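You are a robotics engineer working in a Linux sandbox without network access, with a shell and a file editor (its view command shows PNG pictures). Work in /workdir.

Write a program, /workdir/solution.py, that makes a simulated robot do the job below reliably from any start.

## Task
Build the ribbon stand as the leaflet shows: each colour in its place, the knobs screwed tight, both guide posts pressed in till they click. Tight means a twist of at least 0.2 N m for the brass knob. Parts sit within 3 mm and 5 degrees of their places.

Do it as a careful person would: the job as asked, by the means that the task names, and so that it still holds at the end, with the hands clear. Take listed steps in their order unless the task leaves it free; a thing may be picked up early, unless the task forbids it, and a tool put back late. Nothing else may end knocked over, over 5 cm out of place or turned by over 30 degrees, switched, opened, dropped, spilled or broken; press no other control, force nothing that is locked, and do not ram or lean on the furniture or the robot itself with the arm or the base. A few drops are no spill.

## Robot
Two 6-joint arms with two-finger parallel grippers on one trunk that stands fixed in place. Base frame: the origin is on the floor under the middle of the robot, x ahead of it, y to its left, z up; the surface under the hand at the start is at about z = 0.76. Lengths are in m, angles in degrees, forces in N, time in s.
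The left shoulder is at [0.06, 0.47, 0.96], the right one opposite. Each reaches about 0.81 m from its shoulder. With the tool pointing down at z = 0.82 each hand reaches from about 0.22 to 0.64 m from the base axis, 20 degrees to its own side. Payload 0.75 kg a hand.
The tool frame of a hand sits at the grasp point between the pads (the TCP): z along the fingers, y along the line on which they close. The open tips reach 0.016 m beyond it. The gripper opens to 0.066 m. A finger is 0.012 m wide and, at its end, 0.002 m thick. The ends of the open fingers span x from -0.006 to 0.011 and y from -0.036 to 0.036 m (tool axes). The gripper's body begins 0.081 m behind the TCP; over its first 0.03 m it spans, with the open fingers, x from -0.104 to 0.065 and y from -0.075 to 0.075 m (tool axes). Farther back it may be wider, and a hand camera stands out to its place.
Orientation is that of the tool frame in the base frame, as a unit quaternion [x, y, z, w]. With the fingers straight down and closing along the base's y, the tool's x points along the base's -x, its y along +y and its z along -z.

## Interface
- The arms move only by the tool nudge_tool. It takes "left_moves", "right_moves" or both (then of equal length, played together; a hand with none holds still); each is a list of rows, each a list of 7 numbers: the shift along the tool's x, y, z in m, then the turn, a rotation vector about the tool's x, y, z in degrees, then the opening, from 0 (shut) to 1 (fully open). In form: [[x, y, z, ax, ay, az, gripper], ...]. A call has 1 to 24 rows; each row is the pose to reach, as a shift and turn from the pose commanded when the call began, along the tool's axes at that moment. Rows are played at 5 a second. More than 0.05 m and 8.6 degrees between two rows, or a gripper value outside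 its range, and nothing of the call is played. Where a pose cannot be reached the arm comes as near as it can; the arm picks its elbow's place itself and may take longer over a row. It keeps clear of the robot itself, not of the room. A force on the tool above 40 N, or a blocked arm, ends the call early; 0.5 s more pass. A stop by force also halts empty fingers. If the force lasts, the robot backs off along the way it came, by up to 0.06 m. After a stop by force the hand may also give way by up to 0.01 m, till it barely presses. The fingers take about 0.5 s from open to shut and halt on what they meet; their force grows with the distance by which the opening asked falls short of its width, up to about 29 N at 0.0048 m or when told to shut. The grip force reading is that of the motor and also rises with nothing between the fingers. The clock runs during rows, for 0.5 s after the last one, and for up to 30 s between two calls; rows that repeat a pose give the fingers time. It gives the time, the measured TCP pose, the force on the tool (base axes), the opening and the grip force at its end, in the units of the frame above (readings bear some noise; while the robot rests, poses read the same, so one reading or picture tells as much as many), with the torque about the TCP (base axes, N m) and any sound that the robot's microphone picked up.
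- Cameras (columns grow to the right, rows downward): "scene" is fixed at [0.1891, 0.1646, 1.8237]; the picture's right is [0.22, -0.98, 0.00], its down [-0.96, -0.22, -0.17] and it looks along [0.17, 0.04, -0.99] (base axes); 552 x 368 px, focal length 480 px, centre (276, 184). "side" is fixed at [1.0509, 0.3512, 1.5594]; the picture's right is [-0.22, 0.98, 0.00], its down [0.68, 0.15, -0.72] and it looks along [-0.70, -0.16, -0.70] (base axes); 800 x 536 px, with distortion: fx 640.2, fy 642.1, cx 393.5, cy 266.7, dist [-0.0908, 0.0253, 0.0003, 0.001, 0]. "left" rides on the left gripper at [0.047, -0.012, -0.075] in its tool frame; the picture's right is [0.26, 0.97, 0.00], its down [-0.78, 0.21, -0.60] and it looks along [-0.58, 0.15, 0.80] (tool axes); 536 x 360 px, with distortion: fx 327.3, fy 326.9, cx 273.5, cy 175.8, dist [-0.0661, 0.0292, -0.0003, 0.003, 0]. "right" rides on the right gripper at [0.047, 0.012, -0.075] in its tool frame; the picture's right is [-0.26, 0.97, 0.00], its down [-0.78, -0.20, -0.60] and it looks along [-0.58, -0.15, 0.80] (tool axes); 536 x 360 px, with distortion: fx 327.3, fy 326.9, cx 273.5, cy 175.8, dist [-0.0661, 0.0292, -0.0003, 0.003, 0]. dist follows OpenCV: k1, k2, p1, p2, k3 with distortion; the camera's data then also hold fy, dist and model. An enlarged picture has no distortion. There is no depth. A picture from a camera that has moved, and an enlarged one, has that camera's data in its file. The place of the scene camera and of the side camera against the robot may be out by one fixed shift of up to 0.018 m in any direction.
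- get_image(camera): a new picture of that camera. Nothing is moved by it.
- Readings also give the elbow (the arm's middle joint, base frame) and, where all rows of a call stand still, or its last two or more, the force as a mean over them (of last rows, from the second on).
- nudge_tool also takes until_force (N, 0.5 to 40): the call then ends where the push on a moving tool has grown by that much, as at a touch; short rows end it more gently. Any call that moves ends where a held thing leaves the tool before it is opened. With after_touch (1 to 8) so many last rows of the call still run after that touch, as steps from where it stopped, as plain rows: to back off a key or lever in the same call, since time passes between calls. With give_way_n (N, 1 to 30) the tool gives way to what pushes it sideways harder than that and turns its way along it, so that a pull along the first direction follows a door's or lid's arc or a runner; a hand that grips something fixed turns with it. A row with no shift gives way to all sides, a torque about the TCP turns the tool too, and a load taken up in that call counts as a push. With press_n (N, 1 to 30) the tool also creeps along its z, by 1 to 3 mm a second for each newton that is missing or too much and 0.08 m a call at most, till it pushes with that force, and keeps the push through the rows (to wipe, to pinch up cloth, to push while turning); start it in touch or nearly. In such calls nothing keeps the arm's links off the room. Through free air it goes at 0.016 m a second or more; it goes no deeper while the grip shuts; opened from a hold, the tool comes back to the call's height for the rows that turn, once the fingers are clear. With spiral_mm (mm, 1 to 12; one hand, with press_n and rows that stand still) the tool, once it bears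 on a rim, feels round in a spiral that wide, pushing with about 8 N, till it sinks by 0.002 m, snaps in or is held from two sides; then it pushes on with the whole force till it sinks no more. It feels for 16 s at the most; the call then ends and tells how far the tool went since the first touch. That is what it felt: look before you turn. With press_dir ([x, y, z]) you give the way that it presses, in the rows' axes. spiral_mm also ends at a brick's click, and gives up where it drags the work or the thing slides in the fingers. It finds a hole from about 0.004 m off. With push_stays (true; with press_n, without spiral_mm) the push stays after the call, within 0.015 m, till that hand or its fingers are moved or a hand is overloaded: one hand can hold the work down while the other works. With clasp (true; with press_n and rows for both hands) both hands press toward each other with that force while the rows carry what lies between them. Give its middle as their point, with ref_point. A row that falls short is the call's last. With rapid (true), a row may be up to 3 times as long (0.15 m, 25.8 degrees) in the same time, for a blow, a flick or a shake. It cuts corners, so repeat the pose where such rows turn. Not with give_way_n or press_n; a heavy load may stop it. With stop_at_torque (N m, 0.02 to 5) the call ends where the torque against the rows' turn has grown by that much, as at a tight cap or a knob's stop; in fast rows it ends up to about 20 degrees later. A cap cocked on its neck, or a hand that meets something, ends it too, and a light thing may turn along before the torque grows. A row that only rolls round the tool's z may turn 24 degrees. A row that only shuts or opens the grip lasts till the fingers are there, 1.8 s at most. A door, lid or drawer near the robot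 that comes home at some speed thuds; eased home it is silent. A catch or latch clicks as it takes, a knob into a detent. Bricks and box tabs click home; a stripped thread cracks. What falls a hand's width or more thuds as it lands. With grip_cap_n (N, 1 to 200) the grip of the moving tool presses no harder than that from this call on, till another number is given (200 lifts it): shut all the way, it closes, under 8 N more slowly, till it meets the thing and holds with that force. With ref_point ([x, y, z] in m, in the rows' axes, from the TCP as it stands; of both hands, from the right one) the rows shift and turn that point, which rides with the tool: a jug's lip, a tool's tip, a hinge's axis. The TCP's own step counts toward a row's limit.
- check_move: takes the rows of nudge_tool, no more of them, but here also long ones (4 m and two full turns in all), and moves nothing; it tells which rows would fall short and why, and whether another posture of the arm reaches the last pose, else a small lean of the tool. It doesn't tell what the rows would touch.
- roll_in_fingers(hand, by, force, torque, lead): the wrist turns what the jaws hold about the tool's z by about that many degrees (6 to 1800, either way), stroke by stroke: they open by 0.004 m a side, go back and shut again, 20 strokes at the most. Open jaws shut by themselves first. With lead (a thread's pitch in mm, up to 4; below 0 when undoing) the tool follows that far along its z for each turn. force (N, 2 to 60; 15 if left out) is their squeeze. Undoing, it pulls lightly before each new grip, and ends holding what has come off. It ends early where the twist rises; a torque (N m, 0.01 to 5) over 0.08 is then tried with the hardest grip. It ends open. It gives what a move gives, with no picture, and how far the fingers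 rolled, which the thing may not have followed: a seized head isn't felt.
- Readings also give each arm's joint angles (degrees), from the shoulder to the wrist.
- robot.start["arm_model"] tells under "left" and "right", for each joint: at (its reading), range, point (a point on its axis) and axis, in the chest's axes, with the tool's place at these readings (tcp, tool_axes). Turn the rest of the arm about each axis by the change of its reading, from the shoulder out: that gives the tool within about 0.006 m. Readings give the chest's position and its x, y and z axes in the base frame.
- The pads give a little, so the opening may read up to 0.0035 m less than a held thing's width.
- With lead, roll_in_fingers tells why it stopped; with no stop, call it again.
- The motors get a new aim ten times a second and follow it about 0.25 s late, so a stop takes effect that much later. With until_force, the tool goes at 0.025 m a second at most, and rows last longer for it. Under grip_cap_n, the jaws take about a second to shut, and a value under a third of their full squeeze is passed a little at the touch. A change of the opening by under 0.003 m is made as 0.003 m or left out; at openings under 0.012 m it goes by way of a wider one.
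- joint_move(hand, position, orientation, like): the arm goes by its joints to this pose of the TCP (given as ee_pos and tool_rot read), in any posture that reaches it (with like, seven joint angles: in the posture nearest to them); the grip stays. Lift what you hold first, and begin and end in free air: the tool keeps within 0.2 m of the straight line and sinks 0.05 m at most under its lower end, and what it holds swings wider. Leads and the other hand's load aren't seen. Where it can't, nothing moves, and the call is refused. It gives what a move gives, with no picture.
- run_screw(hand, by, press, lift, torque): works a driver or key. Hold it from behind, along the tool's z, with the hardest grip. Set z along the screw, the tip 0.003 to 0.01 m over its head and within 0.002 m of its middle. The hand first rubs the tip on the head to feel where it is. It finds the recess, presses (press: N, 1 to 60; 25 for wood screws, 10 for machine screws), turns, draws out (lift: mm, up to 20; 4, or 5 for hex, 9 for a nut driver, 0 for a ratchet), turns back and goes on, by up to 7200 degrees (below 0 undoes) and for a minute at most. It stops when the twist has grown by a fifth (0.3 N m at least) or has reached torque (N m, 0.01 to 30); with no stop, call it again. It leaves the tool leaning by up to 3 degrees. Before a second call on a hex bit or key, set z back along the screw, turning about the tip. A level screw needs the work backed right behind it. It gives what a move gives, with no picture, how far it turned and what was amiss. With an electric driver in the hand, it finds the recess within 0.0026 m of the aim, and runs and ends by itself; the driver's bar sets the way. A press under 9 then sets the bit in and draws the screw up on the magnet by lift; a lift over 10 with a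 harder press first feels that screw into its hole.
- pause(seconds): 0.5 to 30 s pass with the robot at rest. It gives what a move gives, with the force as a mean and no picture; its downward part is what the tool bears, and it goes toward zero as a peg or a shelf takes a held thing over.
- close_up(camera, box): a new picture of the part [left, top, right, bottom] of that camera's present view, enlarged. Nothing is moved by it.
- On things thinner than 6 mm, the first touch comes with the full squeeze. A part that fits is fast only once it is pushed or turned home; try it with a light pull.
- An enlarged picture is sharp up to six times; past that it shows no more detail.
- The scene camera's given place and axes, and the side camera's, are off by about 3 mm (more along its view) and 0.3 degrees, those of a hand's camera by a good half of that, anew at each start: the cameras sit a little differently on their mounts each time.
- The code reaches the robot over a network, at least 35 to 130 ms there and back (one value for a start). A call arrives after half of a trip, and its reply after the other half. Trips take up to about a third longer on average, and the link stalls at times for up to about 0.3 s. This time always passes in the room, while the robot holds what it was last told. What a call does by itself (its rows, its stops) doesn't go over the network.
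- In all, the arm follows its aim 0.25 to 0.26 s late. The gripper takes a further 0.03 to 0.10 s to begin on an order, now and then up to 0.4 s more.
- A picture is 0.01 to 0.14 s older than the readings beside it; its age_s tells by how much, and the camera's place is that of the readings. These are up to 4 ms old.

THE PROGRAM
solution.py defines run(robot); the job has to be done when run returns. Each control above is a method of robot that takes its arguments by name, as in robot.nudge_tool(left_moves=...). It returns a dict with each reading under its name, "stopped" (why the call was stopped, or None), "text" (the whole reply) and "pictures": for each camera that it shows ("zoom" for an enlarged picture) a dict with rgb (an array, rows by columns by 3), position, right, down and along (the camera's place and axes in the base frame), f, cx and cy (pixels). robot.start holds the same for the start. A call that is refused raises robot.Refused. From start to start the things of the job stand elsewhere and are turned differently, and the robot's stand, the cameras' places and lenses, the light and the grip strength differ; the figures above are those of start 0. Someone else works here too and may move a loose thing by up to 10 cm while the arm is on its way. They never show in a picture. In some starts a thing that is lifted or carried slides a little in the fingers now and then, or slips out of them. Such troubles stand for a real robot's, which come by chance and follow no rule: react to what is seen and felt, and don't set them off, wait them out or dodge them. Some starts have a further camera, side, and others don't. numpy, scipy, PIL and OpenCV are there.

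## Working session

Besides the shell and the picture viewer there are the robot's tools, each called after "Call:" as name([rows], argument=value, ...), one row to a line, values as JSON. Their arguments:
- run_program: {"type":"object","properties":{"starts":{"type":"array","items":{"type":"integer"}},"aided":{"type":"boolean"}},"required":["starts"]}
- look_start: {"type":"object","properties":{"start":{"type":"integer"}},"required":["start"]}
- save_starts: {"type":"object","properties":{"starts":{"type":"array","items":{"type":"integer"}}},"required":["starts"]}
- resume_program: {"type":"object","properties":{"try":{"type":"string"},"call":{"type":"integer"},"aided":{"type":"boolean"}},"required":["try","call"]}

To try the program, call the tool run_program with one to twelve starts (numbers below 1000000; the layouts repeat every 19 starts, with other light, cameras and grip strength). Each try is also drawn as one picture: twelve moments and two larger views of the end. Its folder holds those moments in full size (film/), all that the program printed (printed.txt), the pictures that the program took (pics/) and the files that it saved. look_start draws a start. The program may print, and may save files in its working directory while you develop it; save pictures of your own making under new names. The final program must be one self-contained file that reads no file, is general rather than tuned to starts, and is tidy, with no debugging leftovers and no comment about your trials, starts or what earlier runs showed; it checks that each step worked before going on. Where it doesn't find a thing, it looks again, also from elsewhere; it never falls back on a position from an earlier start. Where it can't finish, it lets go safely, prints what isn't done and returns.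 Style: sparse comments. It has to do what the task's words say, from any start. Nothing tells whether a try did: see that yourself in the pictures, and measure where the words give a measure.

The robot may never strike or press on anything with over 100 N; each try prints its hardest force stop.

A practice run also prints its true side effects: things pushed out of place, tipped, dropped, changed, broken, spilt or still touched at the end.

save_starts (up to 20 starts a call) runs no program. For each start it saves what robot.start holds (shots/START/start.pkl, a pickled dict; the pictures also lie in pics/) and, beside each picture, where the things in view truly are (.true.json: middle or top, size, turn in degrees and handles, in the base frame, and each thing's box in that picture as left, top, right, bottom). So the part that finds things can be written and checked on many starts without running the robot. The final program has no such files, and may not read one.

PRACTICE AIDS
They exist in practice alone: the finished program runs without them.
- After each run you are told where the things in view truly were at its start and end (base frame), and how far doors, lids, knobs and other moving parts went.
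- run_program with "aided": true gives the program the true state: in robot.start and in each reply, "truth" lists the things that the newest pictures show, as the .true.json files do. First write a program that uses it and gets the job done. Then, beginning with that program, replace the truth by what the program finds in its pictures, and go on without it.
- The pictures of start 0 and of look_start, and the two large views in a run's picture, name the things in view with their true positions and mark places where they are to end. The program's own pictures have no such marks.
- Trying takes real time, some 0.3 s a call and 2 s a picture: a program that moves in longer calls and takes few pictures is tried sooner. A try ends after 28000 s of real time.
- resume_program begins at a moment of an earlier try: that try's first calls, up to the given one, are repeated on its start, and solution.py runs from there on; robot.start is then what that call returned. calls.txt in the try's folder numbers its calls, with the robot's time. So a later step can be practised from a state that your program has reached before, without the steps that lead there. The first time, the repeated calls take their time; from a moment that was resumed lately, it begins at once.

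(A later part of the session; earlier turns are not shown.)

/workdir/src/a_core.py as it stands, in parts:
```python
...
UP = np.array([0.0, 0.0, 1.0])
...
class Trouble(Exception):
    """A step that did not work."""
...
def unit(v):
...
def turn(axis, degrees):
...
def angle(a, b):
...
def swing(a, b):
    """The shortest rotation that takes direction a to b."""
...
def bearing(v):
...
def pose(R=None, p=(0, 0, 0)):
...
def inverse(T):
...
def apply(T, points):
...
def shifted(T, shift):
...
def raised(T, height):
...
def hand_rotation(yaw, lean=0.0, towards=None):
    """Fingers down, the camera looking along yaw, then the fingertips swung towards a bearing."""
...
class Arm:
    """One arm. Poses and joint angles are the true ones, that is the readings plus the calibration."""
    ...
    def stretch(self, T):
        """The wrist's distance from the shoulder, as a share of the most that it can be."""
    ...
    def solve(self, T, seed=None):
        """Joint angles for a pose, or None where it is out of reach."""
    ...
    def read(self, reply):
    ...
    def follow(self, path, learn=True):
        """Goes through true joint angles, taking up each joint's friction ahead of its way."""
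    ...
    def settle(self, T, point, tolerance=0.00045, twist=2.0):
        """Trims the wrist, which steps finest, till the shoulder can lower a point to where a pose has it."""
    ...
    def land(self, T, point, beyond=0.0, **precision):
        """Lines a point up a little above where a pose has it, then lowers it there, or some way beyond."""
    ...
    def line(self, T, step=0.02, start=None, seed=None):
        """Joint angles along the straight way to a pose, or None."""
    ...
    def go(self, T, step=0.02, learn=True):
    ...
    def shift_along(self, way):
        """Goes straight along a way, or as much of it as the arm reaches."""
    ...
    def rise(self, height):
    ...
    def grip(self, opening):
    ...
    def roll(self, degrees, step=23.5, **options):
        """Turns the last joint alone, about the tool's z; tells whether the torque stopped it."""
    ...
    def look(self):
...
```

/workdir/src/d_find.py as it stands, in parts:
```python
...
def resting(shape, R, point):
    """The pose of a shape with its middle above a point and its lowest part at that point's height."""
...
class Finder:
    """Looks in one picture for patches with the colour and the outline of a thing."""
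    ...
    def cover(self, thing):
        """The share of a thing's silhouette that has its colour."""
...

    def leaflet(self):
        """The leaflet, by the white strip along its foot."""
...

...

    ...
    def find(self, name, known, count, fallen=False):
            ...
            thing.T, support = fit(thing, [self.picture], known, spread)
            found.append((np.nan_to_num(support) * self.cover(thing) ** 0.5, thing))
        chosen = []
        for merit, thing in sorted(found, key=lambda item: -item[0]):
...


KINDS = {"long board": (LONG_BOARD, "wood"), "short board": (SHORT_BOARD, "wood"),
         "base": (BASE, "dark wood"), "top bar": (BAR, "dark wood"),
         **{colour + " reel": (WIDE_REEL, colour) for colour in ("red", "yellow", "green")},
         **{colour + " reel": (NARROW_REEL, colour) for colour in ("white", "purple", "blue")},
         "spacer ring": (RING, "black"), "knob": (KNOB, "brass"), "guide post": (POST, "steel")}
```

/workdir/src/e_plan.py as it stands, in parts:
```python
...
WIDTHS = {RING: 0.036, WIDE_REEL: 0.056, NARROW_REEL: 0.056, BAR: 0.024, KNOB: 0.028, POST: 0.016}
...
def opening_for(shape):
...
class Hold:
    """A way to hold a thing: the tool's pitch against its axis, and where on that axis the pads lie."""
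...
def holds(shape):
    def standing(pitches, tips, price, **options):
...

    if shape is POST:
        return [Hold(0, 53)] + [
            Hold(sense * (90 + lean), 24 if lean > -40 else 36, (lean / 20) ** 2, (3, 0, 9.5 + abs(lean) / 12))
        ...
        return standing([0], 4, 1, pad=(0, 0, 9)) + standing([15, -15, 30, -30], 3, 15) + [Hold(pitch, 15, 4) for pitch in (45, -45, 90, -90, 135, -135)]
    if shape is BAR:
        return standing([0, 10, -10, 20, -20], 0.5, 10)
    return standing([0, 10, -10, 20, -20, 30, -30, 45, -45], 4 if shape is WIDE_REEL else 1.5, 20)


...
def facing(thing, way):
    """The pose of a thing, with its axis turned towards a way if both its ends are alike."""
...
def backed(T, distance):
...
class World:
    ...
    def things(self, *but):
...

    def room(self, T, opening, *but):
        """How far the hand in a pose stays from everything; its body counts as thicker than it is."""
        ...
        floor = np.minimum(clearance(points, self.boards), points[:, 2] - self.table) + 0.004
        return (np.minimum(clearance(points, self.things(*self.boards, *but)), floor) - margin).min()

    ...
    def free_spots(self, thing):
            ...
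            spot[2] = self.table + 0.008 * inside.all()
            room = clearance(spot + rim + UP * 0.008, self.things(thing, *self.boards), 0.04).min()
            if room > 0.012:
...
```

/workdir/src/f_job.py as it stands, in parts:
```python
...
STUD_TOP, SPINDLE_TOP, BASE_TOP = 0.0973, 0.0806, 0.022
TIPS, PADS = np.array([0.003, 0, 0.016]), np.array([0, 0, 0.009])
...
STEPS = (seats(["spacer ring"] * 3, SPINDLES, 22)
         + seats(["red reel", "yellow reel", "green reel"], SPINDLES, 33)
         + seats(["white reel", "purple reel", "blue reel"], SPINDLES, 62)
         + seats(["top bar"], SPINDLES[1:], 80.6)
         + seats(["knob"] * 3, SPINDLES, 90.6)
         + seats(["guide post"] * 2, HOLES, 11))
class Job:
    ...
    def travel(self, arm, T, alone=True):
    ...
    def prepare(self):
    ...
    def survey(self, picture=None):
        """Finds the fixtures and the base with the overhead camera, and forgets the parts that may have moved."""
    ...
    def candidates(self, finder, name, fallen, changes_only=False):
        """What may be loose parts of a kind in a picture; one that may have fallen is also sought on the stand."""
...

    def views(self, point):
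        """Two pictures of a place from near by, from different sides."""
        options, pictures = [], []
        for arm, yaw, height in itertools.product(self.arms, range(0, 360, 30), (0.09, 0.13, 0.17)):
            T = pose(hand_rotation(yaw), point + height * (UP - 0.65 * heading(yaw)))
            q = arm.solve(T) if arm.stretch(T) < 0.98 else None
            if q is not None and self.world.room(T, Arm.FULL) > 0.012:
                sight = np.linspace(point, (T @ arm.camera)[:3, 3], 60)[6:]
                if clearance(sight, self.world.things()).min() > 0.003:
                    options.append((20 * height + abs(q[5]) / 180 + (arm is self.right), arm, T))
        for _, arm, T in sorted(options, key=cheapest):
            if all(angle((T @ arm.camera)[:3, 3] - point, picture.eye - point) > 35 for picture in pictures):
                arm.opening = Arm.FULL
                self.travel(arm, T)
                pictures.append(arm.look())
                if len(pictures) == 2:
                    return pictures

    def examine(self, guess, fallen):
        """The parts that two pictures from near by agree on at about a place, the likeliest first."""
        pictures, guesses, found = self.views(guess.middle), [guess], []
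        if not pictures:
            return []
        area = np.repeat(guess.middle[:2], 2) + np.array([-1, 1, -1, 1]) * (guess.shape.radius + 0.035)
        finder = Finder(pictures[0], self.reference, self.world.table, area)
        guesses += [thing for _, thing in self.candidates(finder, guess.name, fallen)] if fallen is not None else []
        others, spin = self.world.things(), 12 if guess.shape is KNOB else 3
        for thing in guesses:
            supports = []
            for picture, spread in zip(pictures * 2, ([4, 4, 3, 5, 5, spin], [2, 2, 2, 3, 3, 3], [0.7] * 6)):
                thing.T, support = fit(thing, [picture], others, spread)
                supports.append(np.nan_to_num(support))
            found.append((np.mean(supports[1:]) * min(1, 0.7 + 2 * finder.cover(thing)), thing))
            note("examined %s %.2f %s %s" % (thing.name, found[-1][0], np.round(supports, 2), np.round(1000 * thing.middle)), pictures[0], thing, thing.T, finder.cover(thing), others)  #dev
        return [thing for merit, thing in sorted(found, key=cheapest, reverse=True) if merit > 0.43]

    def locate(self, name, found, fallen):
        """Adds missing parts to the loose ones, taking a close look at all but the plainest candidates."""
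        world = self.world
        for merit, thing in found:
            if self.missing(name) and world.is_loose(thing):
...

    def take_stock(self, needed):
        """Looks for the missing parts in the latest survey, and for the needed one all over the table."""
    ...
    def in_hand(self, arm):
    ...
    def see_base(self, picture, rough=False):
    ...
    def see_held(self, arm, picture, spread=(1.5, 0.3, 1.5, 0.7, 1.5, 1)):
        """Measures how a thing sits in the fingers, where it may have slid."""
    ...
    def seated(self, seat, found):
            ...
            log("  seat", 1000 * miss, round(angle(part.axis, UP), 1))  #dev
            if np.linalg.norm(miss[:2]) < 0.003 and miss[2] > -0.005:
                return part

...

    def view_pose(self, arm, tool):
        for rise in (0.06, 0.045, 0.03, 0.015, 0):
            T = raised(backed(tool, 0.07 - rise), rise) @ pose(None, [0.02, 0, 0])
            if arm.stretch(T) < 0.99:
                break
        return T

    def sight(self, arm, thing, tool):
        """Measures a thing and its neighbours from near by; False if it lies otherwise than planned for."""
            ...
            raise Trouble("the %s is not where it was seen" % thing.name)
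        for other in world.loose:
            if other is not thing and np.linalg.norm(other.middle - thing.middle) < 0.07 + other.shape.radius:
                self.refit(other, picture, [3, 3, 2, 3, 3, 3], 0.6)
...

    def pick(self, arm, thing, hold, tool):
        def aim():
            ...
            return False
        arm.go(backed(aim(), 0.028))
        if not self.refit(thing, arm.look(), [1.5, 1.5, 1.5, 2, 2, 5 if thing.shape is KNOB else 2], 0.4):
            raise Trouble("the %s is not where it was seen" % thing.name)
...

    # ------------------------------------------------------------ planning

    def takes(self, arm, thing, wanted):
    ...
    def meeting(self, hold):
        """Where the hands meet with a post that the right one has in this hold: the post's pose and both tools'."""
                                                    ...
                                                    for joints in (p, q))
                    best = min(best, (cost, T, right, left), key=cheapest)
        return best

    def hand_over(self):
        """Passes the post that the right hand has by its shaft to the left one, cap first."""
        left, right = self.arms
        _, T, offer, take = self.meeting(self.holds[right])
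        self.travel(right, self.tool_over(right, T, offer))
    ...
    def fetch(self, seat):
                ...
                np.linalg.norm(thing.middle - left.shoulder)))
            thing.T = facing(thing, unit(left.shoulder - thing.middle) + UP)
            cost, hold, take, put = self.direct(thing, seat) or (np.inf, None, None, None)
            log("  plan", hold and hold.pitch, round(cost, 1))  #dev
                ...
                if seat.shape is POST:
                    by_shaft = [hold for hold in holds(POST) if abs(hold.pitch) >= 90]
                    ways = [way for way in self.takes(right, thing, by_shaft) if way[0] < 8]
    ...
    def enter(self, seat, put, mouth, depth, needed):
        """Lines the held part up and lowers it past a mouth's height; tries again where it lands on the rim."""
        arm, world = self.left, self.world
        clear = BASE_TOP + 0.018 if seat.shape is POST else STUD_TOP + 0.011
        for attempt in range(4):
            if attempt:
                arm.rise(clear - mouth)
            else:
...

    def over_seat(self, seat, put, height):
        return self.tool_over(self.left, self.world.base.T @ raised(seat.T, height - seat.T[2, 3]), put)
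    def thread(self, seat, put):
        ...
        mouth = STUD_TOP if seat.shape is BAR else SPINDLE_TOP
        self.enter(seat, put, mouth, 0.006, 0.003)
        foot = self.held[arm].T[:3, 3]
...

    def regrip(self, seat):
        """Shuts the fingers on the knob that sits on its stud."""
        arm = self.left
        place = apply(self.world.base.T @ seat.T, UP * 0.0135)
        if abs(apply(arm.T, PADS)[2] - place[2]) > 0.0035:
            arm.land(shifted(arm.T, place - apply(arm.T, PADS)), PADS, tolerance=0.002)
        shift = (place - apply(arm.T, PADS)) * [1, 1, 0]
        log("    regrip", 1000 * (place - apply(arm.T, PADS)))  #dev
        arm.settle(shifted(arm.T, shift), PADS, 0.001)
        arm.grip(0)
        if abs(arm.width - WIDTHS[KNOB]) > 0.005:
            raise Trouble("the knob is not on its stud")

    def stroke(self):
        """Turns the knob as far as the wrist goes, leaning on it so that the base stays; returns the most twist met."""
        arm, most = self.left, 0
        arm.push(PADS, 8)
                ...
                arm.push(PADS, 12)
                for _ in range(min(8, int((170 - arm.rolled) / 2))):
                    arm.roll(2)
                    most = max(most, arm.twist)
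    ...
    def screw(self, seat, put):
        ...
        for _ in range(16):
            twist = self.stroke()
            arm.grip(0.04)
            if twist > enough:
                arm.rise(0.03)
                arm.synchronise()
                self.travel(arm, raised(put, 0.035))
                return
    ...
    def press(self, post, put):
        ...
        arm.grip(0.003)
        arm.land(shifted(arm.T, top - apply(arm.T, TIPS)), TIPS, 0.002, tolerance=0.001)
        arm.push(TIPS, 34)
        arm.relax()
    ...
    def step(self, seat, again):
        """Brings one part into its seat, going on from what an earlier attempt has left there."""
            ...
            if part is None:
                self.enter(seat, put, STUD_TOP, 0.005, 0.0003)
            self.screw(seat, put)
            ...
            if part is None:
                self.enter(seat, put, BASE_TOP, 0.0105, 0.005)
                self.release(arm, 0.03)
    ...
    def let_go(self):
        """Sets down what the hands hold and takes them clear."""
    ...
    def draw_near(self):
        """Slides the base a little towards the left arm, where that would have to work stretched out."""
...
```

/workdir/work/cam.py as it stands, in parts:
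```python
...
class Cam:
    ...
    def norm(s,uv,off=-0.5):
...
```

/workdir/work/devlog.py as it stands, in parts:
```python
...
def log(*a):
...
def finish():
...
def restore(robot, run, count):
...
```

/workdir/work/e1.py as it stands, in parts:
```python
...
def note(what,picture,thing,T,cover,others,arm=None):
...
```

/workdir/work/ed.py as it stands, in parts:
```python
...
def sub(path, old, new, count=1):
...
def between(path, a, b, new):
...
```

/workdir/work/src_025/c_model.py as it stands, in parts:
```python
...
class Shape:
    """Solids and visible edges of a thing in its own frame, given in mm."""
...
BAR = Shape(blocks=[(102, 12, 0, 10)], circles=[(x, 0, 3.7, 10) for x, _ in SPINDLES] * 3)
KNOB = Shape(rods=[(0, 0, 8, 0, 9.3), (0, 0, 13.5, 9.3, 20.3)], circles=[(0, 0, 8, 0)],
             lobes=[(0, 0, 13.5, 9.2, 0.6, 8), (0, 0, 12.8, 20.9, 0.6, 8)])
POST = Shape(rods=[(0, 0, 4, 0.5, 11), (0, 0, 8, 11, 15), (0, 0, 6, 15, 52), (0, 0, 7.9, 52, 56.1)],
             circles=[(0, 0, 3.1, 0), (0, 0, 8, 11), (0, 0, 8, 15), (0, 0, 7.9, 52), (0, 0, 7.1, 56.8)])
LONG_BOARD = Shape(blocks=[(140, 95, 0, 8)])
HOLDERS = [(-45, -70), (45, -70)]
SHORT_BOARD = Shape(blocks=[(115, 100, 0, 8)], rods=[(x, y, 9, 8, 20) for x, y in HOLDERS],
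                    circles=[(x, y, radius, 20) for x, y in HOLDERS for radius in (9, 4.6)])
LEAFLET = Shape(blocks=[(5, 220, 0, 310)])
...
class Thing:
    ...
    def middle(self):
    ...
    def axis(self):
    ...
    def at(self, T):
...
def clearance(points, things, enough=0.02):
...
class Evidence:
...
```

```bash
cd /workdir && cat work/devlog.py work/ed.py work/peg.py work/dev.py work/p1.py work/p2.py work/mk.sh; ls; ls runs 2>/dev/null | tail -5
```

```text
import pickle, time, traceback, os, re, io
np.set_printoptions(precision=2, suppress=True, linewidth=170)
LOG = open("log.txt", "w")
NOTES = []
DATA = []
def log(*a):
    print(*a, file=LOG, flush=True)
class Counted:
    def __init__(self, robot, count=0, start=None):
        self._r, self.count, self.start, self.Refused, self.time = robot, count, start or robot.start, robot.Refused, 0
    def __getattr__(self, name):
        f = getattr(self._r, name)
        def call(**k):
            self.count += 1
            reply = f(**k)
            self.time = reply.get("time_s", self.time)
            if name not in ("close_up", "get_image"):
                odd = [l for l in reply.get("text", "").split("\n") if l.strip() and not re.match(r"(left_|right_|time_s|chest |left joints|right joints)", l)]
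                keys = {k: v for k, v in reply.items() if not re.match(r"(left_|right_|time_s|chest |text|pictures|stopped|truth|left joints|right joints)", k)}
                if odd or keys:
                    log("  HEARD", self.count, reply.get("time_s"), [l[:150] for l in odd], keys)
            return reply
        return call
VERBOSE = [False]
def heard(arm, reply):
    pass
LEARN = []
def learned(arm, j, side, travel):
    LEARN.append((arm.name, j, side, travel, arm.reading, arm.reading[j] - arm.command[j]))
def played(arm):
    if arm.command is not None:
        DATA.append((arm.name, arm.robot.count, arm.robot.time, arm.reading, arm.command, arm.force, arm.reply[arm.name + "_ft_torque"], arm.T, arm.lag.copy()))
        if VERBOSE[0]: log("      ", arm.robot.count, "q", arm.reading, "lag", arm.reading - arm.command, "F", arm.force, np.round(1000 * arm.T[:3, 3], 1), "w %.1f" % (1000 * arm.width))
def note(what, picture, thing, T, support, others, arm=None):
    new = thing.at(T)
    R = arm.T[:3, :3] if arm else np.eye(3)
    d = (new.middle - thing.middle) @ R * 1000
    a = np.degrees(rotvec(T[:3, :3] @ thing.T[:3, :3].T)) @ R
    extra = ""
    if arm:
        G = inverse(arm.T) @ T
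        extra = "G %s %s w %.1f" % (np.round(G[:3, 3] * 1000, 1), np.round(G[:3, 2], 3), arm.width * 1000)
    log("  #%d" % len(NOTES), what, "%.2f" % support, np.round(d, 1), np.round(a, 1), extra)
    NOTES.append(dict(what=what, jpg=cv2.imencode(".jpg", picture.rgb, [1, 93])[1], T=picture.T, f=picture.f, centre=picture.centre,
                      hands=([(picture.arm.forward(picture.joints + picture.arm.offset), picture.opening)] if picture.arm else []) + picture.other_hands, thing=(thing.name, thing.T, T), others=[(o.name, o.T) for o in others]))
def keep(what, picture):
    log("  #%d" % len(NOTES), what)
    NOTES.append(dict(what=what, jpg=cv2.imencode(".jpg", picture.rgb, [1, 90])[1], T=picture.T, f=picture.f, centre=picture.centre, hands=[], thing=None, others=[]))
def finish():
    log("CPU", time.process_time())
    pickle.dump(NOTES, open("notes.pkl", "wb"))
    pickle.dump((DATA, LEARN), open("data.pkl", "wb"))
def named():
    G = globals()
    table = {n: v for n, v in G.items() if isinstance(v, Shape) or (isinstance(v, type) and n in ("Job", "Arm", "World", "Thing", "Hold", "Overhead", "Picture"))}
    table.update({"step%d" % k: s for k, s in enumerate(STEPS)})
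    return table
def snapshot(job, label, *extra):
    table = {id(v): n for n, v in named().items()}
    table[id(job.robot)] = "robot"; table[id(job.reference)] = "reference"
    class P(pickle.Pickler):
        def persistent_id(self, o):
            return table.get(id(o))
        def reducer_override(self, o):
            if id(type(o)) in table:
                d = {k: v for k, v in o.__dict__.items() if k not in ("smooth", "finger_faces", "hidden")}
                if "finder" in d: d["finder"] = None
                if "reply" in d: d["reply"] = {k: v for k, v in d["reply"].items() if k != "pictures"}
                return object.__new__, (type(o),), d
            return NotImplemented
    if not os.path.exists("ref.pkl"):
        r = job.reference
        pickle.dump(dict(start=job.robot.start, jpg=cv2.imencode(".jpg", r.rgb, [1, 97])[1], d={k: getattr(r, k) for k in ("given", "T", "f", "centre", "arm", "joints", "opening", "other_hands")}), open("ref.pkl", "wb"))
    b = io.BytesIO(); P(b).dump((job, extra))
    open("snap%d.pkl" % job.robot.count, "wb").write(b.getvalue())
    log("  SNAP", job.robot.count, label, job.robot.time, "cpu", round(time.process_time()))
def restore(robot, run, count):
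    ref = pickle.load(open("/workdir/runs/%s/ref.pkl" % run, "rb"))
    r = Picture.__new__(Picture); r.__dict__.update(ref["d"]); r.rgb = cv2.imdecode(ref["jpg"], 1)
    table = named(); table.update(robot=Counted(robot, count, ref["start"]), reference=r)
    class U(pickle.Unpickler):
        def persistent_load(self, n):
            return table[n]
    return U(open("/workdir/runs/%s/snap%d.pkl" % (run, count), "rb")).load()
import re
def sub(path, old, new, count=1):
    s=open(path).read(); assert old in s, (path, old[:60]); open(path,'w').write(s.replace(old,new,count))
def between(path, a, b, new):
    s=open(path).read(); i=s.index(a); j=s.index(b,i); open(path,'w').write(s[:i]+new+s[j:])
A='src/a_core.py'; B='src/b_calib.py'; C='src/c_model.py'; D='src/d_find.py'; E='src/e_plan.py'; F='src/f_job.py'
exec(open('/workdir/work/dev.py').read())
PEG=Shape(rods=[(0,0,4,0.5,10)],circles=[(0,0,3.1,0)])
FLIP=pose(turn([1,0,0],180),UP*0.0673)
BODY=Shape(rods=[(0,0,8,11,15),(0,0,6,15,52),(0,0,7.9,52,56.1)])
def peg(t,p,o):
    out=[]
    for T in (t.T,t.T@FLIP):
        e=Evidence(Thing('p',PEG,T),[p],o+[Thing('b',BODY,t.T)],2.5)
        out.append((e.support(np.zeros(6),0.5),e.count))
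    return out
for run in sorted(glob.glob('/workdir/runs/027_*')):
    N=notes(os.path.basename(run)); out=[]
    for i,n in enumerate(N):
        if n['thing'] and n['thing'][0]=='guide post' and n['what'].startswith('fit'):
            t,o=nthings(n); p=npic(n)
            if abs(t.axis[2])>0.5: continue
            (a,c),(b,d)=peg(t,p,o)
            if c+d>8: out.append("%d %.2f(%d)/%.2f(%d)"%(i,a,c,b,d))
            if len(out)>10: break
    print(os.path.basename(run)[-4:],'  '.join(out),flush=True)
import pickle,glob,sys,os
for f in sorted(glob.glob('/workdir/src/*.py')): exec(compile(open(f).read(),f,'exec'))
np.set_printoptions(precision=2,suppress=True,linewidth=170)
sys.path.insert(0,'/workdir/work')
from mont import mont
def P(t):
    p=Picture.__new__(Picture); p.rgb,p.T,p.f,p.centre=t[:4]; p.given=p.T; p.arm=None; p.other_hands=[]; return p
def gam(a,g=0.8): return (255*(a[:,:,::-1]/255.)**g).astype(np.uint8).copy()
def grid(p,o,u,v,w,h,s=12,name=''):
    a,b=np.meshgrid(np.arange(-w*s//2,w*s//2)/s,-np.arange(-h*s//2,h*s//2)/s)
    im=gam(p.sample(p.project(o+(a[...,None]*u+b[...,None]*v)/1000)))
    ov=im.copy()
    for k in range(-100,101,5):
        c=(0,255,255) if k==0 else (0,255,0)
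        x=w*s//2+k*s; y=h*s//2-k*s
        cv2.line(ov,(x,0),(x,h*s),c,1); cv2.line(ov,(0,y),(w*s,y),c,1)
    im=cv2.addWeighted(im,0.7,ov,0.3,0); cv2.putText(im,name,(4,14),0,0.5,(0,255,255),1)
    return im
import time, json
class FakeRobot:
    def __init__(s,start): s.start=start
def unpack(d,arms):
    p=Picture.__new__(Picture); p.rgb=cv2.imdecode(d['png'],1); p.T,p.given,p.f,p.centre=d['T'],d['given'],d['f'],d['centre']
    p.arm=arms.get(d['arm']); p.joints=d['joints']; p.opening=d['opening']; p.other_hands=[]; return p
def load(k,cal=True):
    f=glob.glob(f'/workdir/runs/01[01]_start{190+k}/data.pkl')[0]
    d=pickle.load(open(f,'rb')); r=FakeRobot(d['start'])
    arms={n:Arm(r,n) for n in('left','right')}; O=Overhead(r)
    pics=[unpack(p,arms) for p in d['pics']]
    z=None
    if cal:
        c=pickle.load(open(f'/workdir/work/cal{k}.pkl','rb'))
        for n,a in arms.items(): a.offset,a.mount,a.shift=c[n]
        O.T=c['O']; z=c['z']
        for p in pics: p.T=p.arm.camera_pose(p) if p.arm else O.T
    return arms,O,pics,d['truth'],z
def log(*a): print(*a)
def draw(p,things,others=(),scale=1,crop=None,g=0.8):
    im=gam(p.rgb,g)
    o=np.zeros(2)
    if crop:
        c=p.project(things[0].middle); h=int(crop*p.f/np.linalg.norm(p.eye-things[0].middle)); o=np.round(c-h).astype(int)
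        im=cv2.warpAffine(im,np.float32([[1,0,-o[0]],[0,1,-o[1]]]),(2*h,2*h)); scale=scale/(2*h)
    im=cv2.resize(im,None,fx=scale,fy=scale,interpolation=cv2.INTER_CUBIC)
    for t in things:
        pts,w=t.shape.edges(apply(inverse(t.T),p.eye)); pts=apply(t.T,pts); rays=unit(p.eye-pts)
        sight=pts[:,None]+SIGHT[:,None]*rays[:,None]
        seen=clearance(sight,[*things,*others],0.001).min(1)>-0.0002
        px=p.project(pts); hid=p.screened(pts)
        for q,hh in zip(px[seen],hid[seen]):
            if np.abs(q).max()<1e4: cv2.circle(im,tuple((((q-o+0.5)*scale-0.5)*16).astype(int).tolist()),16,(0,0,255) if hh else (0,255,0),-1,cv2.LINE_AA,4)
    return im
def heard(*a): pass
def note(*a): pass
SHAPES={**{n:v[0] for n,v in KINDS.items()},'leaflet':LEAFLET,'platform':PLATFORM}
def offline(k):
    arms,O,pics,truth,z=load(k)
    j=Job.__new__(Job); j.left,j.right=arms['left'],arms['right']; j.world=w=World(z); j.base_seen_from=None; j.held={j.left:None,j.right:None}; j.arms=(j.left,j.right); j.holds={}; j.failed=[]; j.finder=None; j.as_found=[1]; j.last_seen=[]
    for n,T in pickle.load(open(f'/workdir/work/world{k}.pkl','rb')):
        t=Thing(n,SHAPES[n],T)
        if n=='leaflet': w.fixed.append(t)
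        elif 'board' in n: w.boards.append(t)
        elif n=='base': w.base=t
        else: w.loose.append(t)
    return j
def notes(run):
    return pickle.load(open(glob.glob(f'/workdir/runs/{run}*/notes.pkl')[0],'rb'))
def npic(n):
    p=P((cv2.imdecode(n['jpg'],1),n['T'],n['f'],n['centre'])); p.other_hands=n.get('hands',[]); return p
def nthings(n):
    return Thing(n['thing'][0],SHAPES[n['thing'][0]],n['thing'][2]),[Thing(a,SHAPES[a],T) for a,T in n['others']]
def played(*a): pass
def snapshot(*a): pass
def keep(*a): pass
def learned(*a): pass
exec(open('/workdir/work/dev.py').read())
def log(*a): print(*a,end=' ')
class Done(Exception): pass
for k in map(int,sys.argv[2:]):
    j=offline(k); w=j.world; t0=time.time(); print(k,end=': ')
    def pick(arm,thing,hold,tool): w.loose.remove(thing); j.tmp=thing; return True
    def set_down(arm,T,tool):
        t=j.tmp.at(T); w.loose.append(t); return t
    def over(*a): raise Done()
    j.pick,j.set_down,j.inspect_base,j.hand_over=pick,set_down,lambda *a:None,over
    for i,seat in enumerate(STEPS):
        try:
            if i<int(sys.argv[1]): [w.loose.remove(t) for t in w.parts(seat.name)[:1]]
            else: j.fetch(seat)
        except Trouble as e: print('TROUBLE',e,end=' ')
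        except Done: pass
        w.placed.append(seat)
    print(round(time.time()-t0),'s',flush=True)
exec(open('/workdir/work/dev.py').read())
class Done(Exception): pass
for k in [0]:
    j=offline(k)
    def tr(arm,T): print(k,'travel',arm.solve(T), j.world.room(raised(T,-0.06),0.04,j.world.base)); raise Done()
    j.travel=tr
    try: j.draw_near()
    except Done: pass
for h in holds(POST)[1:]:
    t=time.time(); m=j.meeting(h)
    print(h.pitch, round(m[0],2), *([m[1][:3,3], m[1][:3,2], j.right.solve(m[2]), j.left.solve(m[3])] if len(m)>1 else []), round(time.time()-t,1))
cd /workdir; cat src/*.py work/devlog.py $1 > solution.py; python -m pyflakes solution.py 2>/dev/null | grep -v "imported but unused" | head
pics
runs
shots
solution.py
src
start0
work
028_start1928
029_start1928
030_start1928
031_start1927
032_start1928
```

```bash
cd /workdir && cp -r src work/src_027 && cat > work/fix1.py <<'EOF'
exec(open('/workdir/work/ed.py').read())
# model
between(C, 'POST = Shape(', 'LONG_BOARD =', '''POST_BODY = Shape(rods=[(0, 0, 8, 11, 15), (0, 0, 6, 15, 52), (0, 0, 7.9, 52, 56.1)])
PEG = Shape(rods=[(0, 0, 4, 0.5, 10)], circles=[(0, 0, 3.1, 0)])
POST = Shape(rods=[(0, 0, 4, 0.5, 11), *1000 * POST_BODY.rods],
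             circles=[(0, 0, *size) for size in ((3.1, 0), (8, 11), (8, 15), (8, 15), (6.1, 15.1), (6.1, 51.9),
                                                 (7.9, 52), (7.1, 56.8))])
''')
sub(C, '''SHORT_BOARD = Shape(blocks=[(115, 100, 0, 8)], rods=[(x, y, 9, 8, 20) for x, y in HOLDERS],
''', '''HOLDER_PAIR = Shape(rods=[(x, y, 9, 8, 20) for x, y in HOLDERS])
SHORT_BOARD = Shape(blocks=[(115, 100, 0, 8)], rods=1000 * HOLDER_PAIR.rods,
''')
open(C, 'a').write('''

def right_way_round(post, pictures, others):
    """The pose of a post, turned end for end if its peg shows at the other end: the rest looks alike both ways."""
    def showing(T):
        evidence = Evidence(Thing("peg", PEG, T), pictures, [*others, Thing("body", POST_BODY, post.T)], 2.5)
        return (evidence.support(np.zeros(6), 0.5) - 0.3) * evidence.count

    flipped = post.T @ pose(turn([1, 0, 0], 180), UP * 0.0673)
    log("    peg %.1f %.1f" % (showing(post.T), showing(flipped)))  #dev
    return flipped if showing(flipped) > showing(post.T) + 2 else post.T
''')
# finder
sub(D, '''    def leaflet(self):''', '''    def miscoloured(self, thing):
        """Whether another kind of the same shape has more of a thing's colour."""
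        return any(self.cover(Thing(name, shape, thing.T)) > self.cover(thing) + 0.1
                   for name, (shape, _) in KINDS.items() if shape is thing.shape)

    def leaflet(self):''')
sub(D, '''            found.append((np.nan_to_num(support) * self.cover(thing) ** 0.5, thing))
''', '''            if not self.miscoloured(thing):
                found.append((np.nan_to_num(support) * self.cover(thing) ** 0.5, thing))
''')
# planning
between(E, '''        return [Hold(0, 53)] + [''', '''    if shape is BAR:
        return standing''', '''        heights = {False: ((24, 0), (31, 1), (13, 1), (42, 2), (54, 3)), True: ((36, 0), (26, 1), (45, 1))}
        return [Hold(0, 53)] + [
            Hold(sense * (90 + lean), height, (lean / 20) ** 2 + price, (3, 0, 9.5 + abs(lean) / 12))
            for sense in (1, -1) for lean in (0, -15, 15, -30, 30, -45, 45) for height, price in heights[abs(lean) > 40]]
    if shape is KNOB:
        return (standing([0], 4, 1, pad=(0, 0, 9)) + standing([15, -15, 30, -30], 3, 15)
                + [Hold(pitch, 15, 4) for pitch in (45, -45, 90, -90, 135, -135)])
''')
sub(E, '''    def room(self, T, opening, *but):''', '''    def obstacles(self, *but):
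        """All that rises above the table and the boards."""
        return self.things(*self.boards, *but) + [
            Thing("holders", HOLDER_PAIR, board.T) for board in self.boards if board.shape is SHORT_BOARD]

    def room(self, T, opening, *but):''')
sub(E, "clearance(points, self.things(*self.boards, *but)), floor)", "clearance(points, self.obstacles(*but)), floor)")
sub(E, "self.things(thing, *self.boards), 0.04)", "self.obstacles(thing), 0.04)")
# job: seeing
between(F, '''    def views(self, point):''', '''    def locate(self''', '''    def views(self, point):
        """Up to two pictures of a place from near by, from different sides."""
        options, pictures = [], []
        for arm, yaw, height, lean in itertools.product(self.arms, range(0, 360, 30), (0.09, 0.13, 0.17), (0, 25, 40)):
            R = hand_rotation(yaw, lean, bearing(point - arm.shoulder))
            T = pose(R, point - R @ [-0.65 * height, 0, height])
            q = arm.solve(T) if arm.stretch(T) < 0.98 else None
            eye = (T @ arm.camera)[:3, 3]
            if q is not None and angle(eye - point, UP) < 55 and self.world.room(T, Arm.FULL) > 0.012:
                if clearance(np.linspace(point, eye, 60)[6:], self.world.things()).min() > 0.003:
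                    options.append((20 * height + lean / 12 + abs(q[5]) / 180 + (arm is self.right), arm, T, eye))
        for _, arm, T, eye in sorted(options, key=cheapest):
            if len(pictures) < 2 and all(angle(eye - point, picture.eye - point) > 35 for picture in pictures):
                arm.opening = Arm.FULL
                self.travel(arm, T)
                pictures.append(arm.look())
        return pictures

    def examine(self, guess, fallen):
        """The parts that pictures from near by agree on at about a place, the likeliest first."""
        pictures, guesses, found = self.views(guess.middle), [guess], []
        if not pictures:
            return []
        area = np.repeat(guess.middle[:2], 2) + np.array([-1, 1, -1, 1]) * (guess.shape.radius + 0.035)
        finder = Finder(pictures[0], self.reference, self.world.table, area)
        guesses += [thing for _, thing in self.candidates(finder, guess.name, fallen)] if fallen is not None else []
        others, spin = self.world.things(), 12 if guess.shape is KNOB else 3
        for thing in guesses:
            supports = []
            for picture, spread in zip(pictures * 3, ([4, 4, 3, 5, 5, spin], [2, 2, 2, 3, 3, 3], [0.7] * 6)):
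                thing.T, support = fit(thing, [picture], others, spread)
                supports.append(np.nan_to_num(support))
            if thing.shape is POST:
                thing.T = right_way_round(thing, pictures, others)
            found.append((np.mean(supports[1:]) * min(1, 0.7 + 2 * finder.cover(thing)), thing))
            note("examined %s %.2f %s %s" % (thing.name, found[-1][0], np.round(supports, 2), np.round(1000 * thing.middle)), pictures[0], thing, thing.T, finder.cover(thing), others)  #dev
        return [thing for merit, thing in sorted(found, key=cheapest, reverse=True)
                if merit > 0.43 and not finder.miscoloured(thing)]

''')
sub(F, "if np.linalg.norm(miss[:2]) < 0.003 and miss[2] > -0.005:", "if np.linalg.norm(miss[:2]) < 0.003 and miss[2] > -0.005 and part.axis[2] > 0.95:")
between(F, '''    def view_pose(self''', '''    def sight(self''', '''    def view_pose(self, arm, tool):
        for back, aside, share in itertools.product((0.07, 0.05, 0.03), (0.02, 0), (0.85, 0.65, 0.4, 0.2, 0)):
            T = raised(backed(tool, back * (1 - share)), back * share) @ pose(None, [aside, 0, 0])
            if arm.stretch(T) < 0.99 and arm.solve(T) is not None:
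                break
        return T

''')
sub(F, '''        for other in world.loose:
            if other is not thing and''', '''        if thing.shape is POST and abs(thing.axis[2]) < 0.7:
            thing.T = right_way_round(thing, [picture], world.things(thing))
        for other in world.loose:
            if other is not thing and''')
sub(F, '''        arm.go(backed(aim(), 0.028))
''', '''        near = arm.line(backed(aim(), 0.028))
        if not near or arm.solve(aim(), near[-1]) is None or self.world.room(aim(), opening_for(thing.shape), thing) < -0.003:
            log("  no way in")  #dev
            return False
        arm.follow(near)
''')
sub(F, '''    # ------------------------------------------------------------ planning
''', '''    def topple(self, bar):
        """Tips over the bar that stands on its edge, with the open fingers astride it."""
        world, ways, opening = self.world, [], opening_for(BAR)
        flat = bar.at(resting(BAR, turn(UP, bearing(bar.T[:3, 0])), bar.middle + UP * 0.005))
        for arm, hold, push in itertools.product(self.arms, holds(BAR), np.outer([-0.03, 0.03], flat.T[:3, 1])):
            fallen = apply(shifted(flat.T, 0.6 * push - UP * 0.012), BAR.lines[0])
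            for cost, _, tool in world.options(arm, flat, hold, but=[bar]):
                room = min(clearance(fallen, world.obstacles(bar)).min(), world.room(shifted(tool, push), opening, bar))
                ways.append((hold.cost + cost - 300 * room, arm, tool, push))
        if not ways:
            raise Trouble("the top bar stands on its edge, out of reach")
        _, arm, tool, push = min(ways, key=cheapest)
        log("  topple", arm.name, 1000 * push)  #dev
        arm.opening = opening
        self.travel(arm, raised(tool, 0.02))
        arm.land(tool, TIPS, tolerance=0.002)
        arm.shift_along(push)
        arm.rise(0.03)

    # ------------------------------------------------------------ planning
''')
sub(F, '''                    best = min(best, (cost, T, right, left), key=cheapest)
        return best
''', '''                    best = min(best, (cost, T, right, left), key=cheapest)
        if len(best) == 1:
            raise Trouble("the hands cannot meet")
        return best[1:]
''')
sub(F, "_, T, offer, take = self.meeting(", "T, offer, take = self.meeting(")
sub(F, '''            thing.T = facing(thing, unit(left.shoulder - thing.middle) + UP)
''', '''            if thing.shape is BAR and abs(thing.T[2, 1]) > 0.9:
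                self.topple(thing)
                self.survey()
                self.take_stock(seat.name)
                continue
            thing.T = facing(thing, unit(left.shoulder - thing.middle) + UP)
''')
sub(F, "if abs(hold.pitch) >= 90]", "if 90 <= abs(hold.pitch) <= 120 and hold.height <= 31]")
between(F, '''        for attempt in range(4):
            if attempt:
                arm.rise(clear''', '''    def over_seat(''', '''        for attempt, aside in enumerate([(0, 0), (0, 0), (-2.2, 0), (2.2, 0), (0, 1.8), (0, -1.8)]):
            if attempt:
                arm.rise(clear - mouth)
            else:
                self.travel(arm, self.over_seat(seat, put, clear))
            picture = arm.look()
            self.see_held(arm, picture)
            self.see_base(picture)
            foot = self.held[arm].T[:3, 3]
            if seat.shape is KNOB and np.hypot(*foot[:2]) > 0.0038:
                raise Trouble("the knob sits too far off the wrist's axis to be turned")
            shift = arm.T[:3, :2] @ aside * [0.001, 0.001, 0]
            above = arm.land(shifted(self.over_seat(seat, put, mouth), shift), foot, depth,
                             twist=0.2 if seat.shape is BAR else 2)
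            log("  entered %.1f" % (1000 * above), 1000 * apply(inverse(world.base.T @ seat.T), self.in_hand(arm)[0].T[:3, 3]))  #dev
            if above < -needed[attempt > 0]:
                return
        raise Trouble("the %s does not go in" % seat.name)

''')
sub(F, '''tries again where it lands on the rim."""''', '''tries again where it lands on the rim.

        needed is the depth that shows it to be in, at the first try and at later ones.
        """''')
sub(F, "self.enter(seat, put, mouth, 0.006, 0.003)", "self.enter(seat, put, mouth, 0.006, (0.003, 0.003))")
sub(F, "self.enter(seat, put, STUD_TOP, 0.005, 0.0003)", "self.enter(seat, put, STUD_TOP, 0.005, (0.0003, -0.001))")
sub(F, "self.enter(seat, put, BASE_TOP, 0.0105, 0.005)", "self.enter(seat, put, BASE_TOP, 0.0105, (0.005, 0.005))")
between(F, '''    def regrip(self''', '''    def stroke(self''', '''    def regrip(self, seat):
        """Shuts the fingers on the knob that sits on its stud, their tips well above the bar."""
        arm = self.left
        place = apply(self.world.base.T @ seat.T, UP * 0.017)
        for _ in range(3):
            log("    regrip", 1000 * (place - apply(arm.T, PADS)), "tilt %.1f" % angle(arm.T[:3, 2], -UP))  #dev
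            if -0.003 < apply(arm.T, PADS)[2] - place[2] < 0.002 and angle(arm.T[:3, 2], -UP) < 3:
                break
            R = swing(arm.T[:3, 2], -UP) @ arm.T[:3, :3]
            arm.land(pose(R, place - R @ PADS), PADS, tolerance=0.002)
        arm.settle(shifted(arm.T, (place - apply(arm.T, PADS)) * [1, 1, 0]), PADS, 0.001)
        arm.grip(0)
        if abs(arm.width - WIDTHS[KNOB]) > 0.005:
            raise Trouble("the knob is not on its stud")

''')
sub(F, '''min(8, int((170 - arm.rolled) / 2))):
                    arm.roll(2)''', '''min(10, int((170 - arm.rolled) / 3))):
                    arm.roll(3)''')
sub(F, '''            twist = self.stroke()
            arm.grip(0.04)
''', '''            twist = self.stroke()
            log("    tips above bar %.1f" % (1000 * apply(inverse(self.world.base.T @ seat.T), apply(arm.T, TIPS))[2]))  #dev
            if apply(inverse(self.world.base.T @ seat.T), apply(arm.T, TIPS))[2] < 0.002:
                twist = 0  # The fingertips may have rubbed on the bar.
            arm.grip(0.04)
''')
sub(F, '''        arm.land(shifted(arm.T, top - apply(arm.T, TIPS)), TIPS, 0.002, tolerance=0.001)
''', '''        if arm.land(shifted(arm.T, top - apply(arm.T, TIPS)), TIPS, 0.002, tolerance=0.001) > 0.008:
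            raise Trouble("the guide post stands too high")
''')
EOF
python work/fix1.py && sh work/mk.sh && cat work/kn.py && grep -h "regrip" runs/027_start1940/log.txt | head -40; ls runs | grep 027
```

```text
import re,glob,sys
for f in sorted(glob.glob('/workdir/runs/%s_*/log.txt'%sys.argv[1])):
    L=open(f).read().split('\n'); on=False; line=''
    print('==',f.split('/')[-2])
    for l in L:
        if l.startswith('STEP'):
            if on and line: print('  ',line,'strokes',n,'tw',tw)
            on='knob' in l; line=''; n=0; tw=[]; G=''
        if not on: continue
        m=re.search(r'held knob (\S+).*G \[(.*?)\] \[(.*?)\]',l)
        if m: g=[float(x) for x in m[2].split()]; a=[float(x) for x in m[3].split()]; G='G(%.1f %.1f %.1f t%.0f)'%(*g,57*a[0])
        m=re.search(r'entered (\S+)',l)
        if m: line+=G+' e'+m[1]+' '
        if 'stroke twist' in l: n+=1
        m=re.search(r'tighten j6 (\S+) lag (\S+) twist (\S+)',l)
        if m: tw.append(float(m[3]))
        if 'stroke twist' in l and tw and tw[-1]!='|': tw.append('|')
        if 'TROUBLE' in l and line: line+=l[7:]+' '
    regrip [-0.48 -1.47 -2.61]
    regrip [-2.45 -0.72 -1.36]
    regrip [-3.56  0.28 -0.95]
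    regrip [-1.86 -0.23 -0.57]
    regrip [-0.92  0.08  0.32]
    regrip [-2.07  0.3   0.85]
    regrip [ 0.   -0.23 -0.09]
    regrip [-0.9  -0.85  2.22]
    regrip [-0.01  0.48  1.71]
    regrip [ 0.22 -0.32 -0.32]
    regrip [ 0.12 -0.51  0.87]
    regrip [-0.4  -0.04  2.11]
    regrip [-0.28 -0.26  0.85]
    regrip [ 0.15 -0.24  0.8 ]
    regrip [0.66 0.43 3.11]
    regrip [-1.14  1.3   0.28]
    regrip [ 0.7  -0.07  1.85]
    regrip [-0.06  0.12  3.27]
    regrip [0.09 0.93 0.24]
027_start1919
027_start1920
027_start1923
027_start1925
027_start1927
027_start1928
027_start1930
027_start1931
027_start1932
027_start1933
027_start1934
027_start1940
```

```bash
cd /workdir && export OMP_NUM_THREADS=1 && (timeout 560 python work/p1.py 13 0 1 2 3 4 5 6 7 8 9 > work/p1a.txt 2>&1 & timeout 560 python work/p1.py 13 10 11 12 13 14 15 16 17 18 > work/p1b.txt 2>&1; wait); cat work/p1a.txt work/p1b.txt
```

```text
0:   plan None inf   handover -90 0.0   plan None inf   handover 90 0.2 1 s
1:   plan None inf   handover 90 1.0 TROUBLE no guide post is found 0 s
2:   plan None inf   handover -105 2.0   plan None inf   handover -90 0.4 1 s
3:   plan None inf   handover 90 0.0 TROUBLE no guide post is found 0 s
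4:   plan None inf   handover -90 0.7 TROUBLE no guide post is found 0 s
5:   plan None inf   handover -90 0.0   plan None inf   relay right -45 8.6 [385.01 -80.01 773.43] [-0.71  0.71  0.  ]   plan None inf   handover -90 0.0 9 s
6:   plan None inf   handover -90 2.5   plan None inf   handover -90 0.5 1 s
7: TROUBLE no guide post is found TROUBLE no guide post is found 0 s
8:   plan None inf   handover -90 5.0 TROUBLE no guide post is found 0 s
9:   plan None inf   handover 90 1.6   plan None inf   handover -90 0.0 1 s
10:   plan None inf   handover 90 0.7 TROUBLE no guide post is found 0 s
11:   plan None inf   handover -90 0.8   plan None inf   relay right -90 3.6 [355.01 -35.01 773.86] [-0.71  0.71  0.  ]   plan None inf   handover -90 0.2 2 s
12: TROUBLE no guide post is found TROUBLE no guide post is found 0 s
13:   plan None inf   handover -90 6.4 TROUBLE no guide post is found 0 s
14:   plan None inf   handover -90 0.3 TROUBLE no guide post is found 0 s
15:   plan None inf   handover 90 0.5 TROUBLE no guide post is found 0 s
16:   plan None inf   handover -90 1.5   plan None inf   handover 105 4.5 1 s
17:   plan None inf   handover 90 1.7   plan None inf   handover -90 0.0 1 s
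18:   plan None inf   handover -90 0.0   plan None inf   handover 90 0.4 1 s
```

```bash
cd /workdir && for s in 1925 1934 1927 1920 1932; do echo == $s; grep -n "SNAP\|TROUBLE\|^STEP" runs/027_start$s/log.txt | awk '/TROUBLE/{c++} c<=2' | tail -7; done; cat work/t.py | head -40
```

```text
== 1925
245:  SNAP 468 fetched 752.8 cpu 52
256:STEP top bar False
257:  SNAP 486 step 773.4 cpu 52
267:  SNAP 505 fetched 801.5 cpu 53
269:TROUBLE the left arm was stopped: stopped in row 4 (left hand): the held thing left the tool; the commanded pose is now the measured one
272:STEP top bar True
273:  SNAP 526 step 815.2 cpu 55
== 1934
218:  SNAP 416 step 648.6 cpu 44
219:TROUBLE no blue reel is found
222:STEP blue reel True
223:  SNAP 440 step 663.0 cpu 46
277:TROUBLE no blue reel is found
280:STEP blue reel True
281:  SNAP 601 step 1006.5 cpu 102
== 1927
502:  SNAP 922 step 1527.6 cpu 64
520:  SNAP 964 fetched 1607.1 cpu 67
538:STEP guide post False
539:  SNAP 988 step 1632.6 cpu 68
547:TROUBLE the fingers do not get down round the guide post
550:STEP guide post True
551:  SNAP 1024 step 1677.1 cpu 72
== 1920
573:  SNAP 1094 step 1802.3 cpu 65
584:TROUBLE the right arm was stopped: stopped in row 4 (right hand): the held thing left the tool; the commanded pose is now the measured one
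587:STEP guide post True
588:  SNAP 1140 step 1857.1 cpu 71
600:TROUBLE the guide post is not where it was seen
603:STEP guide post True
604:  SNAP 1186 step 1935.7 cpu 81
== 1932
374:  SNAP 714 step 1071.1 cpu 49
434:  SNAP 840 fetched 1325.5 cpu 76
488:STEP knob False
489:  SNAP 933 step 1525.6 cpu 77
490:TROUBLE no knob is found
493:STEP knob True
494:  SNAP 958 step 1540.1 cpu 80
RUN, CALL = "027_start1928", 1149
snapshot = lambda *a: None
def run(robot):
    t0 = robot.start["time_s"]
    run_, call = min((("027_start1927", 922, 1527.6), ("027_start1928", 1128, 1790), ("027_start1919", 900, 1400)), key=lambda r: abs(r[2] - t0))[:2]
    job, extra = restore(robot, RUN, CALL)
    arm = job.left; R = job.robot
    def truth(place):
        t = R.get_image(camera="scene").get("truth")
        base = [x["yaw"] for x in t if "base" in x["name"]]
        knob = [x["yaw"] for x in t if "knob" in x["name"] and np.linalg.norm(np.array(x["centre"]) - place) < 0.03]
        return base, knob
    try:
        for seat in STEPS[-5:-2]:
            put = job.seat_pose(seat)
            place = apply(job.world.base.T @ seat.T, UP * 0.016)
            arm.opening = 0.04
            job.travel(arm, raised(put, 0.03))
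            arm.roll(-40 - arm.rolled)
            arm.land(shifted(arm.T, place - apply(arm.T, PADS)), PADS, tolerance=0.001)
            arm.grip(0)
            out = []
            log("KNOB", truth(place), 1000 * (apply(arm.T, PADS) - place))
            for k in range(12):
                arm.roll(3)
                b, n = truth(place)
                out.append("%.2f/%s" % (arm.twist, int(wrap(n[0] - b[0])) if n and b else None))
                if arm.twist > 0.42: break
            log("   ", " ".join(out), truth(place))
            arm.grip(0.04); arm.rise(0.03)
    except Exception:
        log(traceback.format_exc())
    finish()
```

```bash
cd /workdir && cat > work/fix2.py <<'EOF'
exec(open('/workdir/work/ed.py').read())
between(F, '''    def build(self):''', '''def run(robot):''', '''    def insist(self, seat, first=0):
        """Does a step, starting over from a fresh look at the table where it goes wrong."""
        for attempt in range(first, 10):
            try:
                if attempt:
                    self.let_go()
                    self.survey()
                if not self.as_found:
                    self.take_stock(seat.name)
                    self.draw_near()
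                return self.step(seat, attempt > 0)
            except (Trouble, self.robot.Refused) as trouble:
                print("Trying again, as", trouble)
                log("TROUBLE", trouble)  #dev
        raise Trouble("the %s could not be fitted" % seat.name)

    def build(self):
        self.prepare()
        for seat in STEPS:
            self.insist(seat)


''')
EOF
python work/fix2.py; cat > work/cont.py <<'EOF'

snapshot_ = snapshot
def run(robot):
    t0 = robot.start["time_s"]
    run_, call, _, steps = min(CASES, key=lambda r: abs(r[2] - t0))
    job, extra = restore(robot, run_, call)
    try:
        for k, seat in enumerate(STEPS[len(job.world.placed):][:steps]):
            job.insist(seat, 1 if k == 0 else 0)
            print("done", seat.name)
        job.let_go()
    except Exception:
        log(traceback.format_exc()); print(traceback.format_exc()[-600:])
    finish()
EOF
cat > work/cases.py <<'EOF'

CASES = [("027_start1925", 526, 815.2, 1), ("027_start1934", 440, 663.0, 1), ("027_start1927", 988, 1632.6, 1), ("027_start1920", 1186, 1935.7, 2), ("027_start1932", 958, 1540.1, 2)]
EOF
sh work/mk.sh "work/cases.py work/cont.py"
```

```text
(no output)
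```

Call:
resume_program(try="027_start1925", call=526)

```text
start 1925: the program ran to its end; ended at 1393 s after 359 calls; force stops 0; side effects: none; picture: runs/033_start1925/film.png
truly, at the start (base frame, m): ribbon stand base middle [0.474, 0.204, 0.808], turned -86.0 degrees; spacer ring middle [0.342, 0.696, 0.765], turned -18.0 degrees; wide red reel middle [0.308, 0.562, 0.782], turned -102.0 degrees; narrow white reel middle [0.297, -0.113, 0.776], turned 80.0 degrees; spacer ring middle [0.37, 0.488, 0.773], turned -41.0 degrees; wide yellow reel middle [0.293, 0.399, 0.782], turned -169.0 degrees; narrow purple reel middle [0.408, 0.005, 0.776], turned 175.0 degrees; spacer ring middle [0.446, 0.375, 0.77], turned 59.0 degrees; wide green reel middle [0.45, 0.719, 0.774], turned 1.0 degrees; narrow blue reel middle [0.52, -0.013, 0.775], turned -134.0 degrees; top bar middle [0.444, 0.525, 0.781], turned -90.0 degrees; brass knob middle [0.408, -0.138, 0.778], turned 87.0 degrees; brass knob middle [0.463, -0.179, 0.77], turned -60.0 degrees; brass knob middle [0.349, -0.021, 0.778], turned 83.0 degrees; guide post middle [0.398, -0.062, 0.776], turned 71.0 degrees; guide post middle [0.424, -0.093, 0.776], turned 80.0 degrees
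truly, at the end (base frame, m): ribbon stand base middle [0.473, 0.203, 0.808], turned -84.0 degrees; spacer ring middle [0.49, 0.205, 0.787], turned 177.0 degrees; wide red reel middle [0.482, 0.287, 0.807], turned -162.0 degrees; narrow white reel middle [0.483, 0.286, 0.83], turned 51.0 degrees; spacer ring middle [0.482, 0.286, 0.787], turned -68.0 degrees; wide yellow reel middle [0.49, 0.206, 0.807], turned 145.0 degrees; narrow purple reel middle [0.491, 0.205, 0.83], turned 145.0 degrees; spacer ring middle [0.498, 0.124, 0.787], turned 68.0 degrees; wide green reel middle [0.499, 0.124, 0.807], turned -165.0 degrees; narrow blue reel middle [0.499, 0.124, 0.83], turned -81.0 degrees; top bar middle [0.491, 0.205, 0.845], turned 95.0 degrees; brass knob middle [0.408, -0.138, 0.778], turned 87.0 degrees; brass knob middle [0.463, -0.179, 0.77], turned -60.0 degrees; brass knob middle [0.349, -0.021, 0.778], turned 83.0 degrees; guide post middle [0.398, -0.062, 0.776], turned 70.0 degrees; guide post middle [0.424, -0.093, 0.776], turned 80.0 degrees
Trying again, as there is no way to take the top bar
done top bar
```

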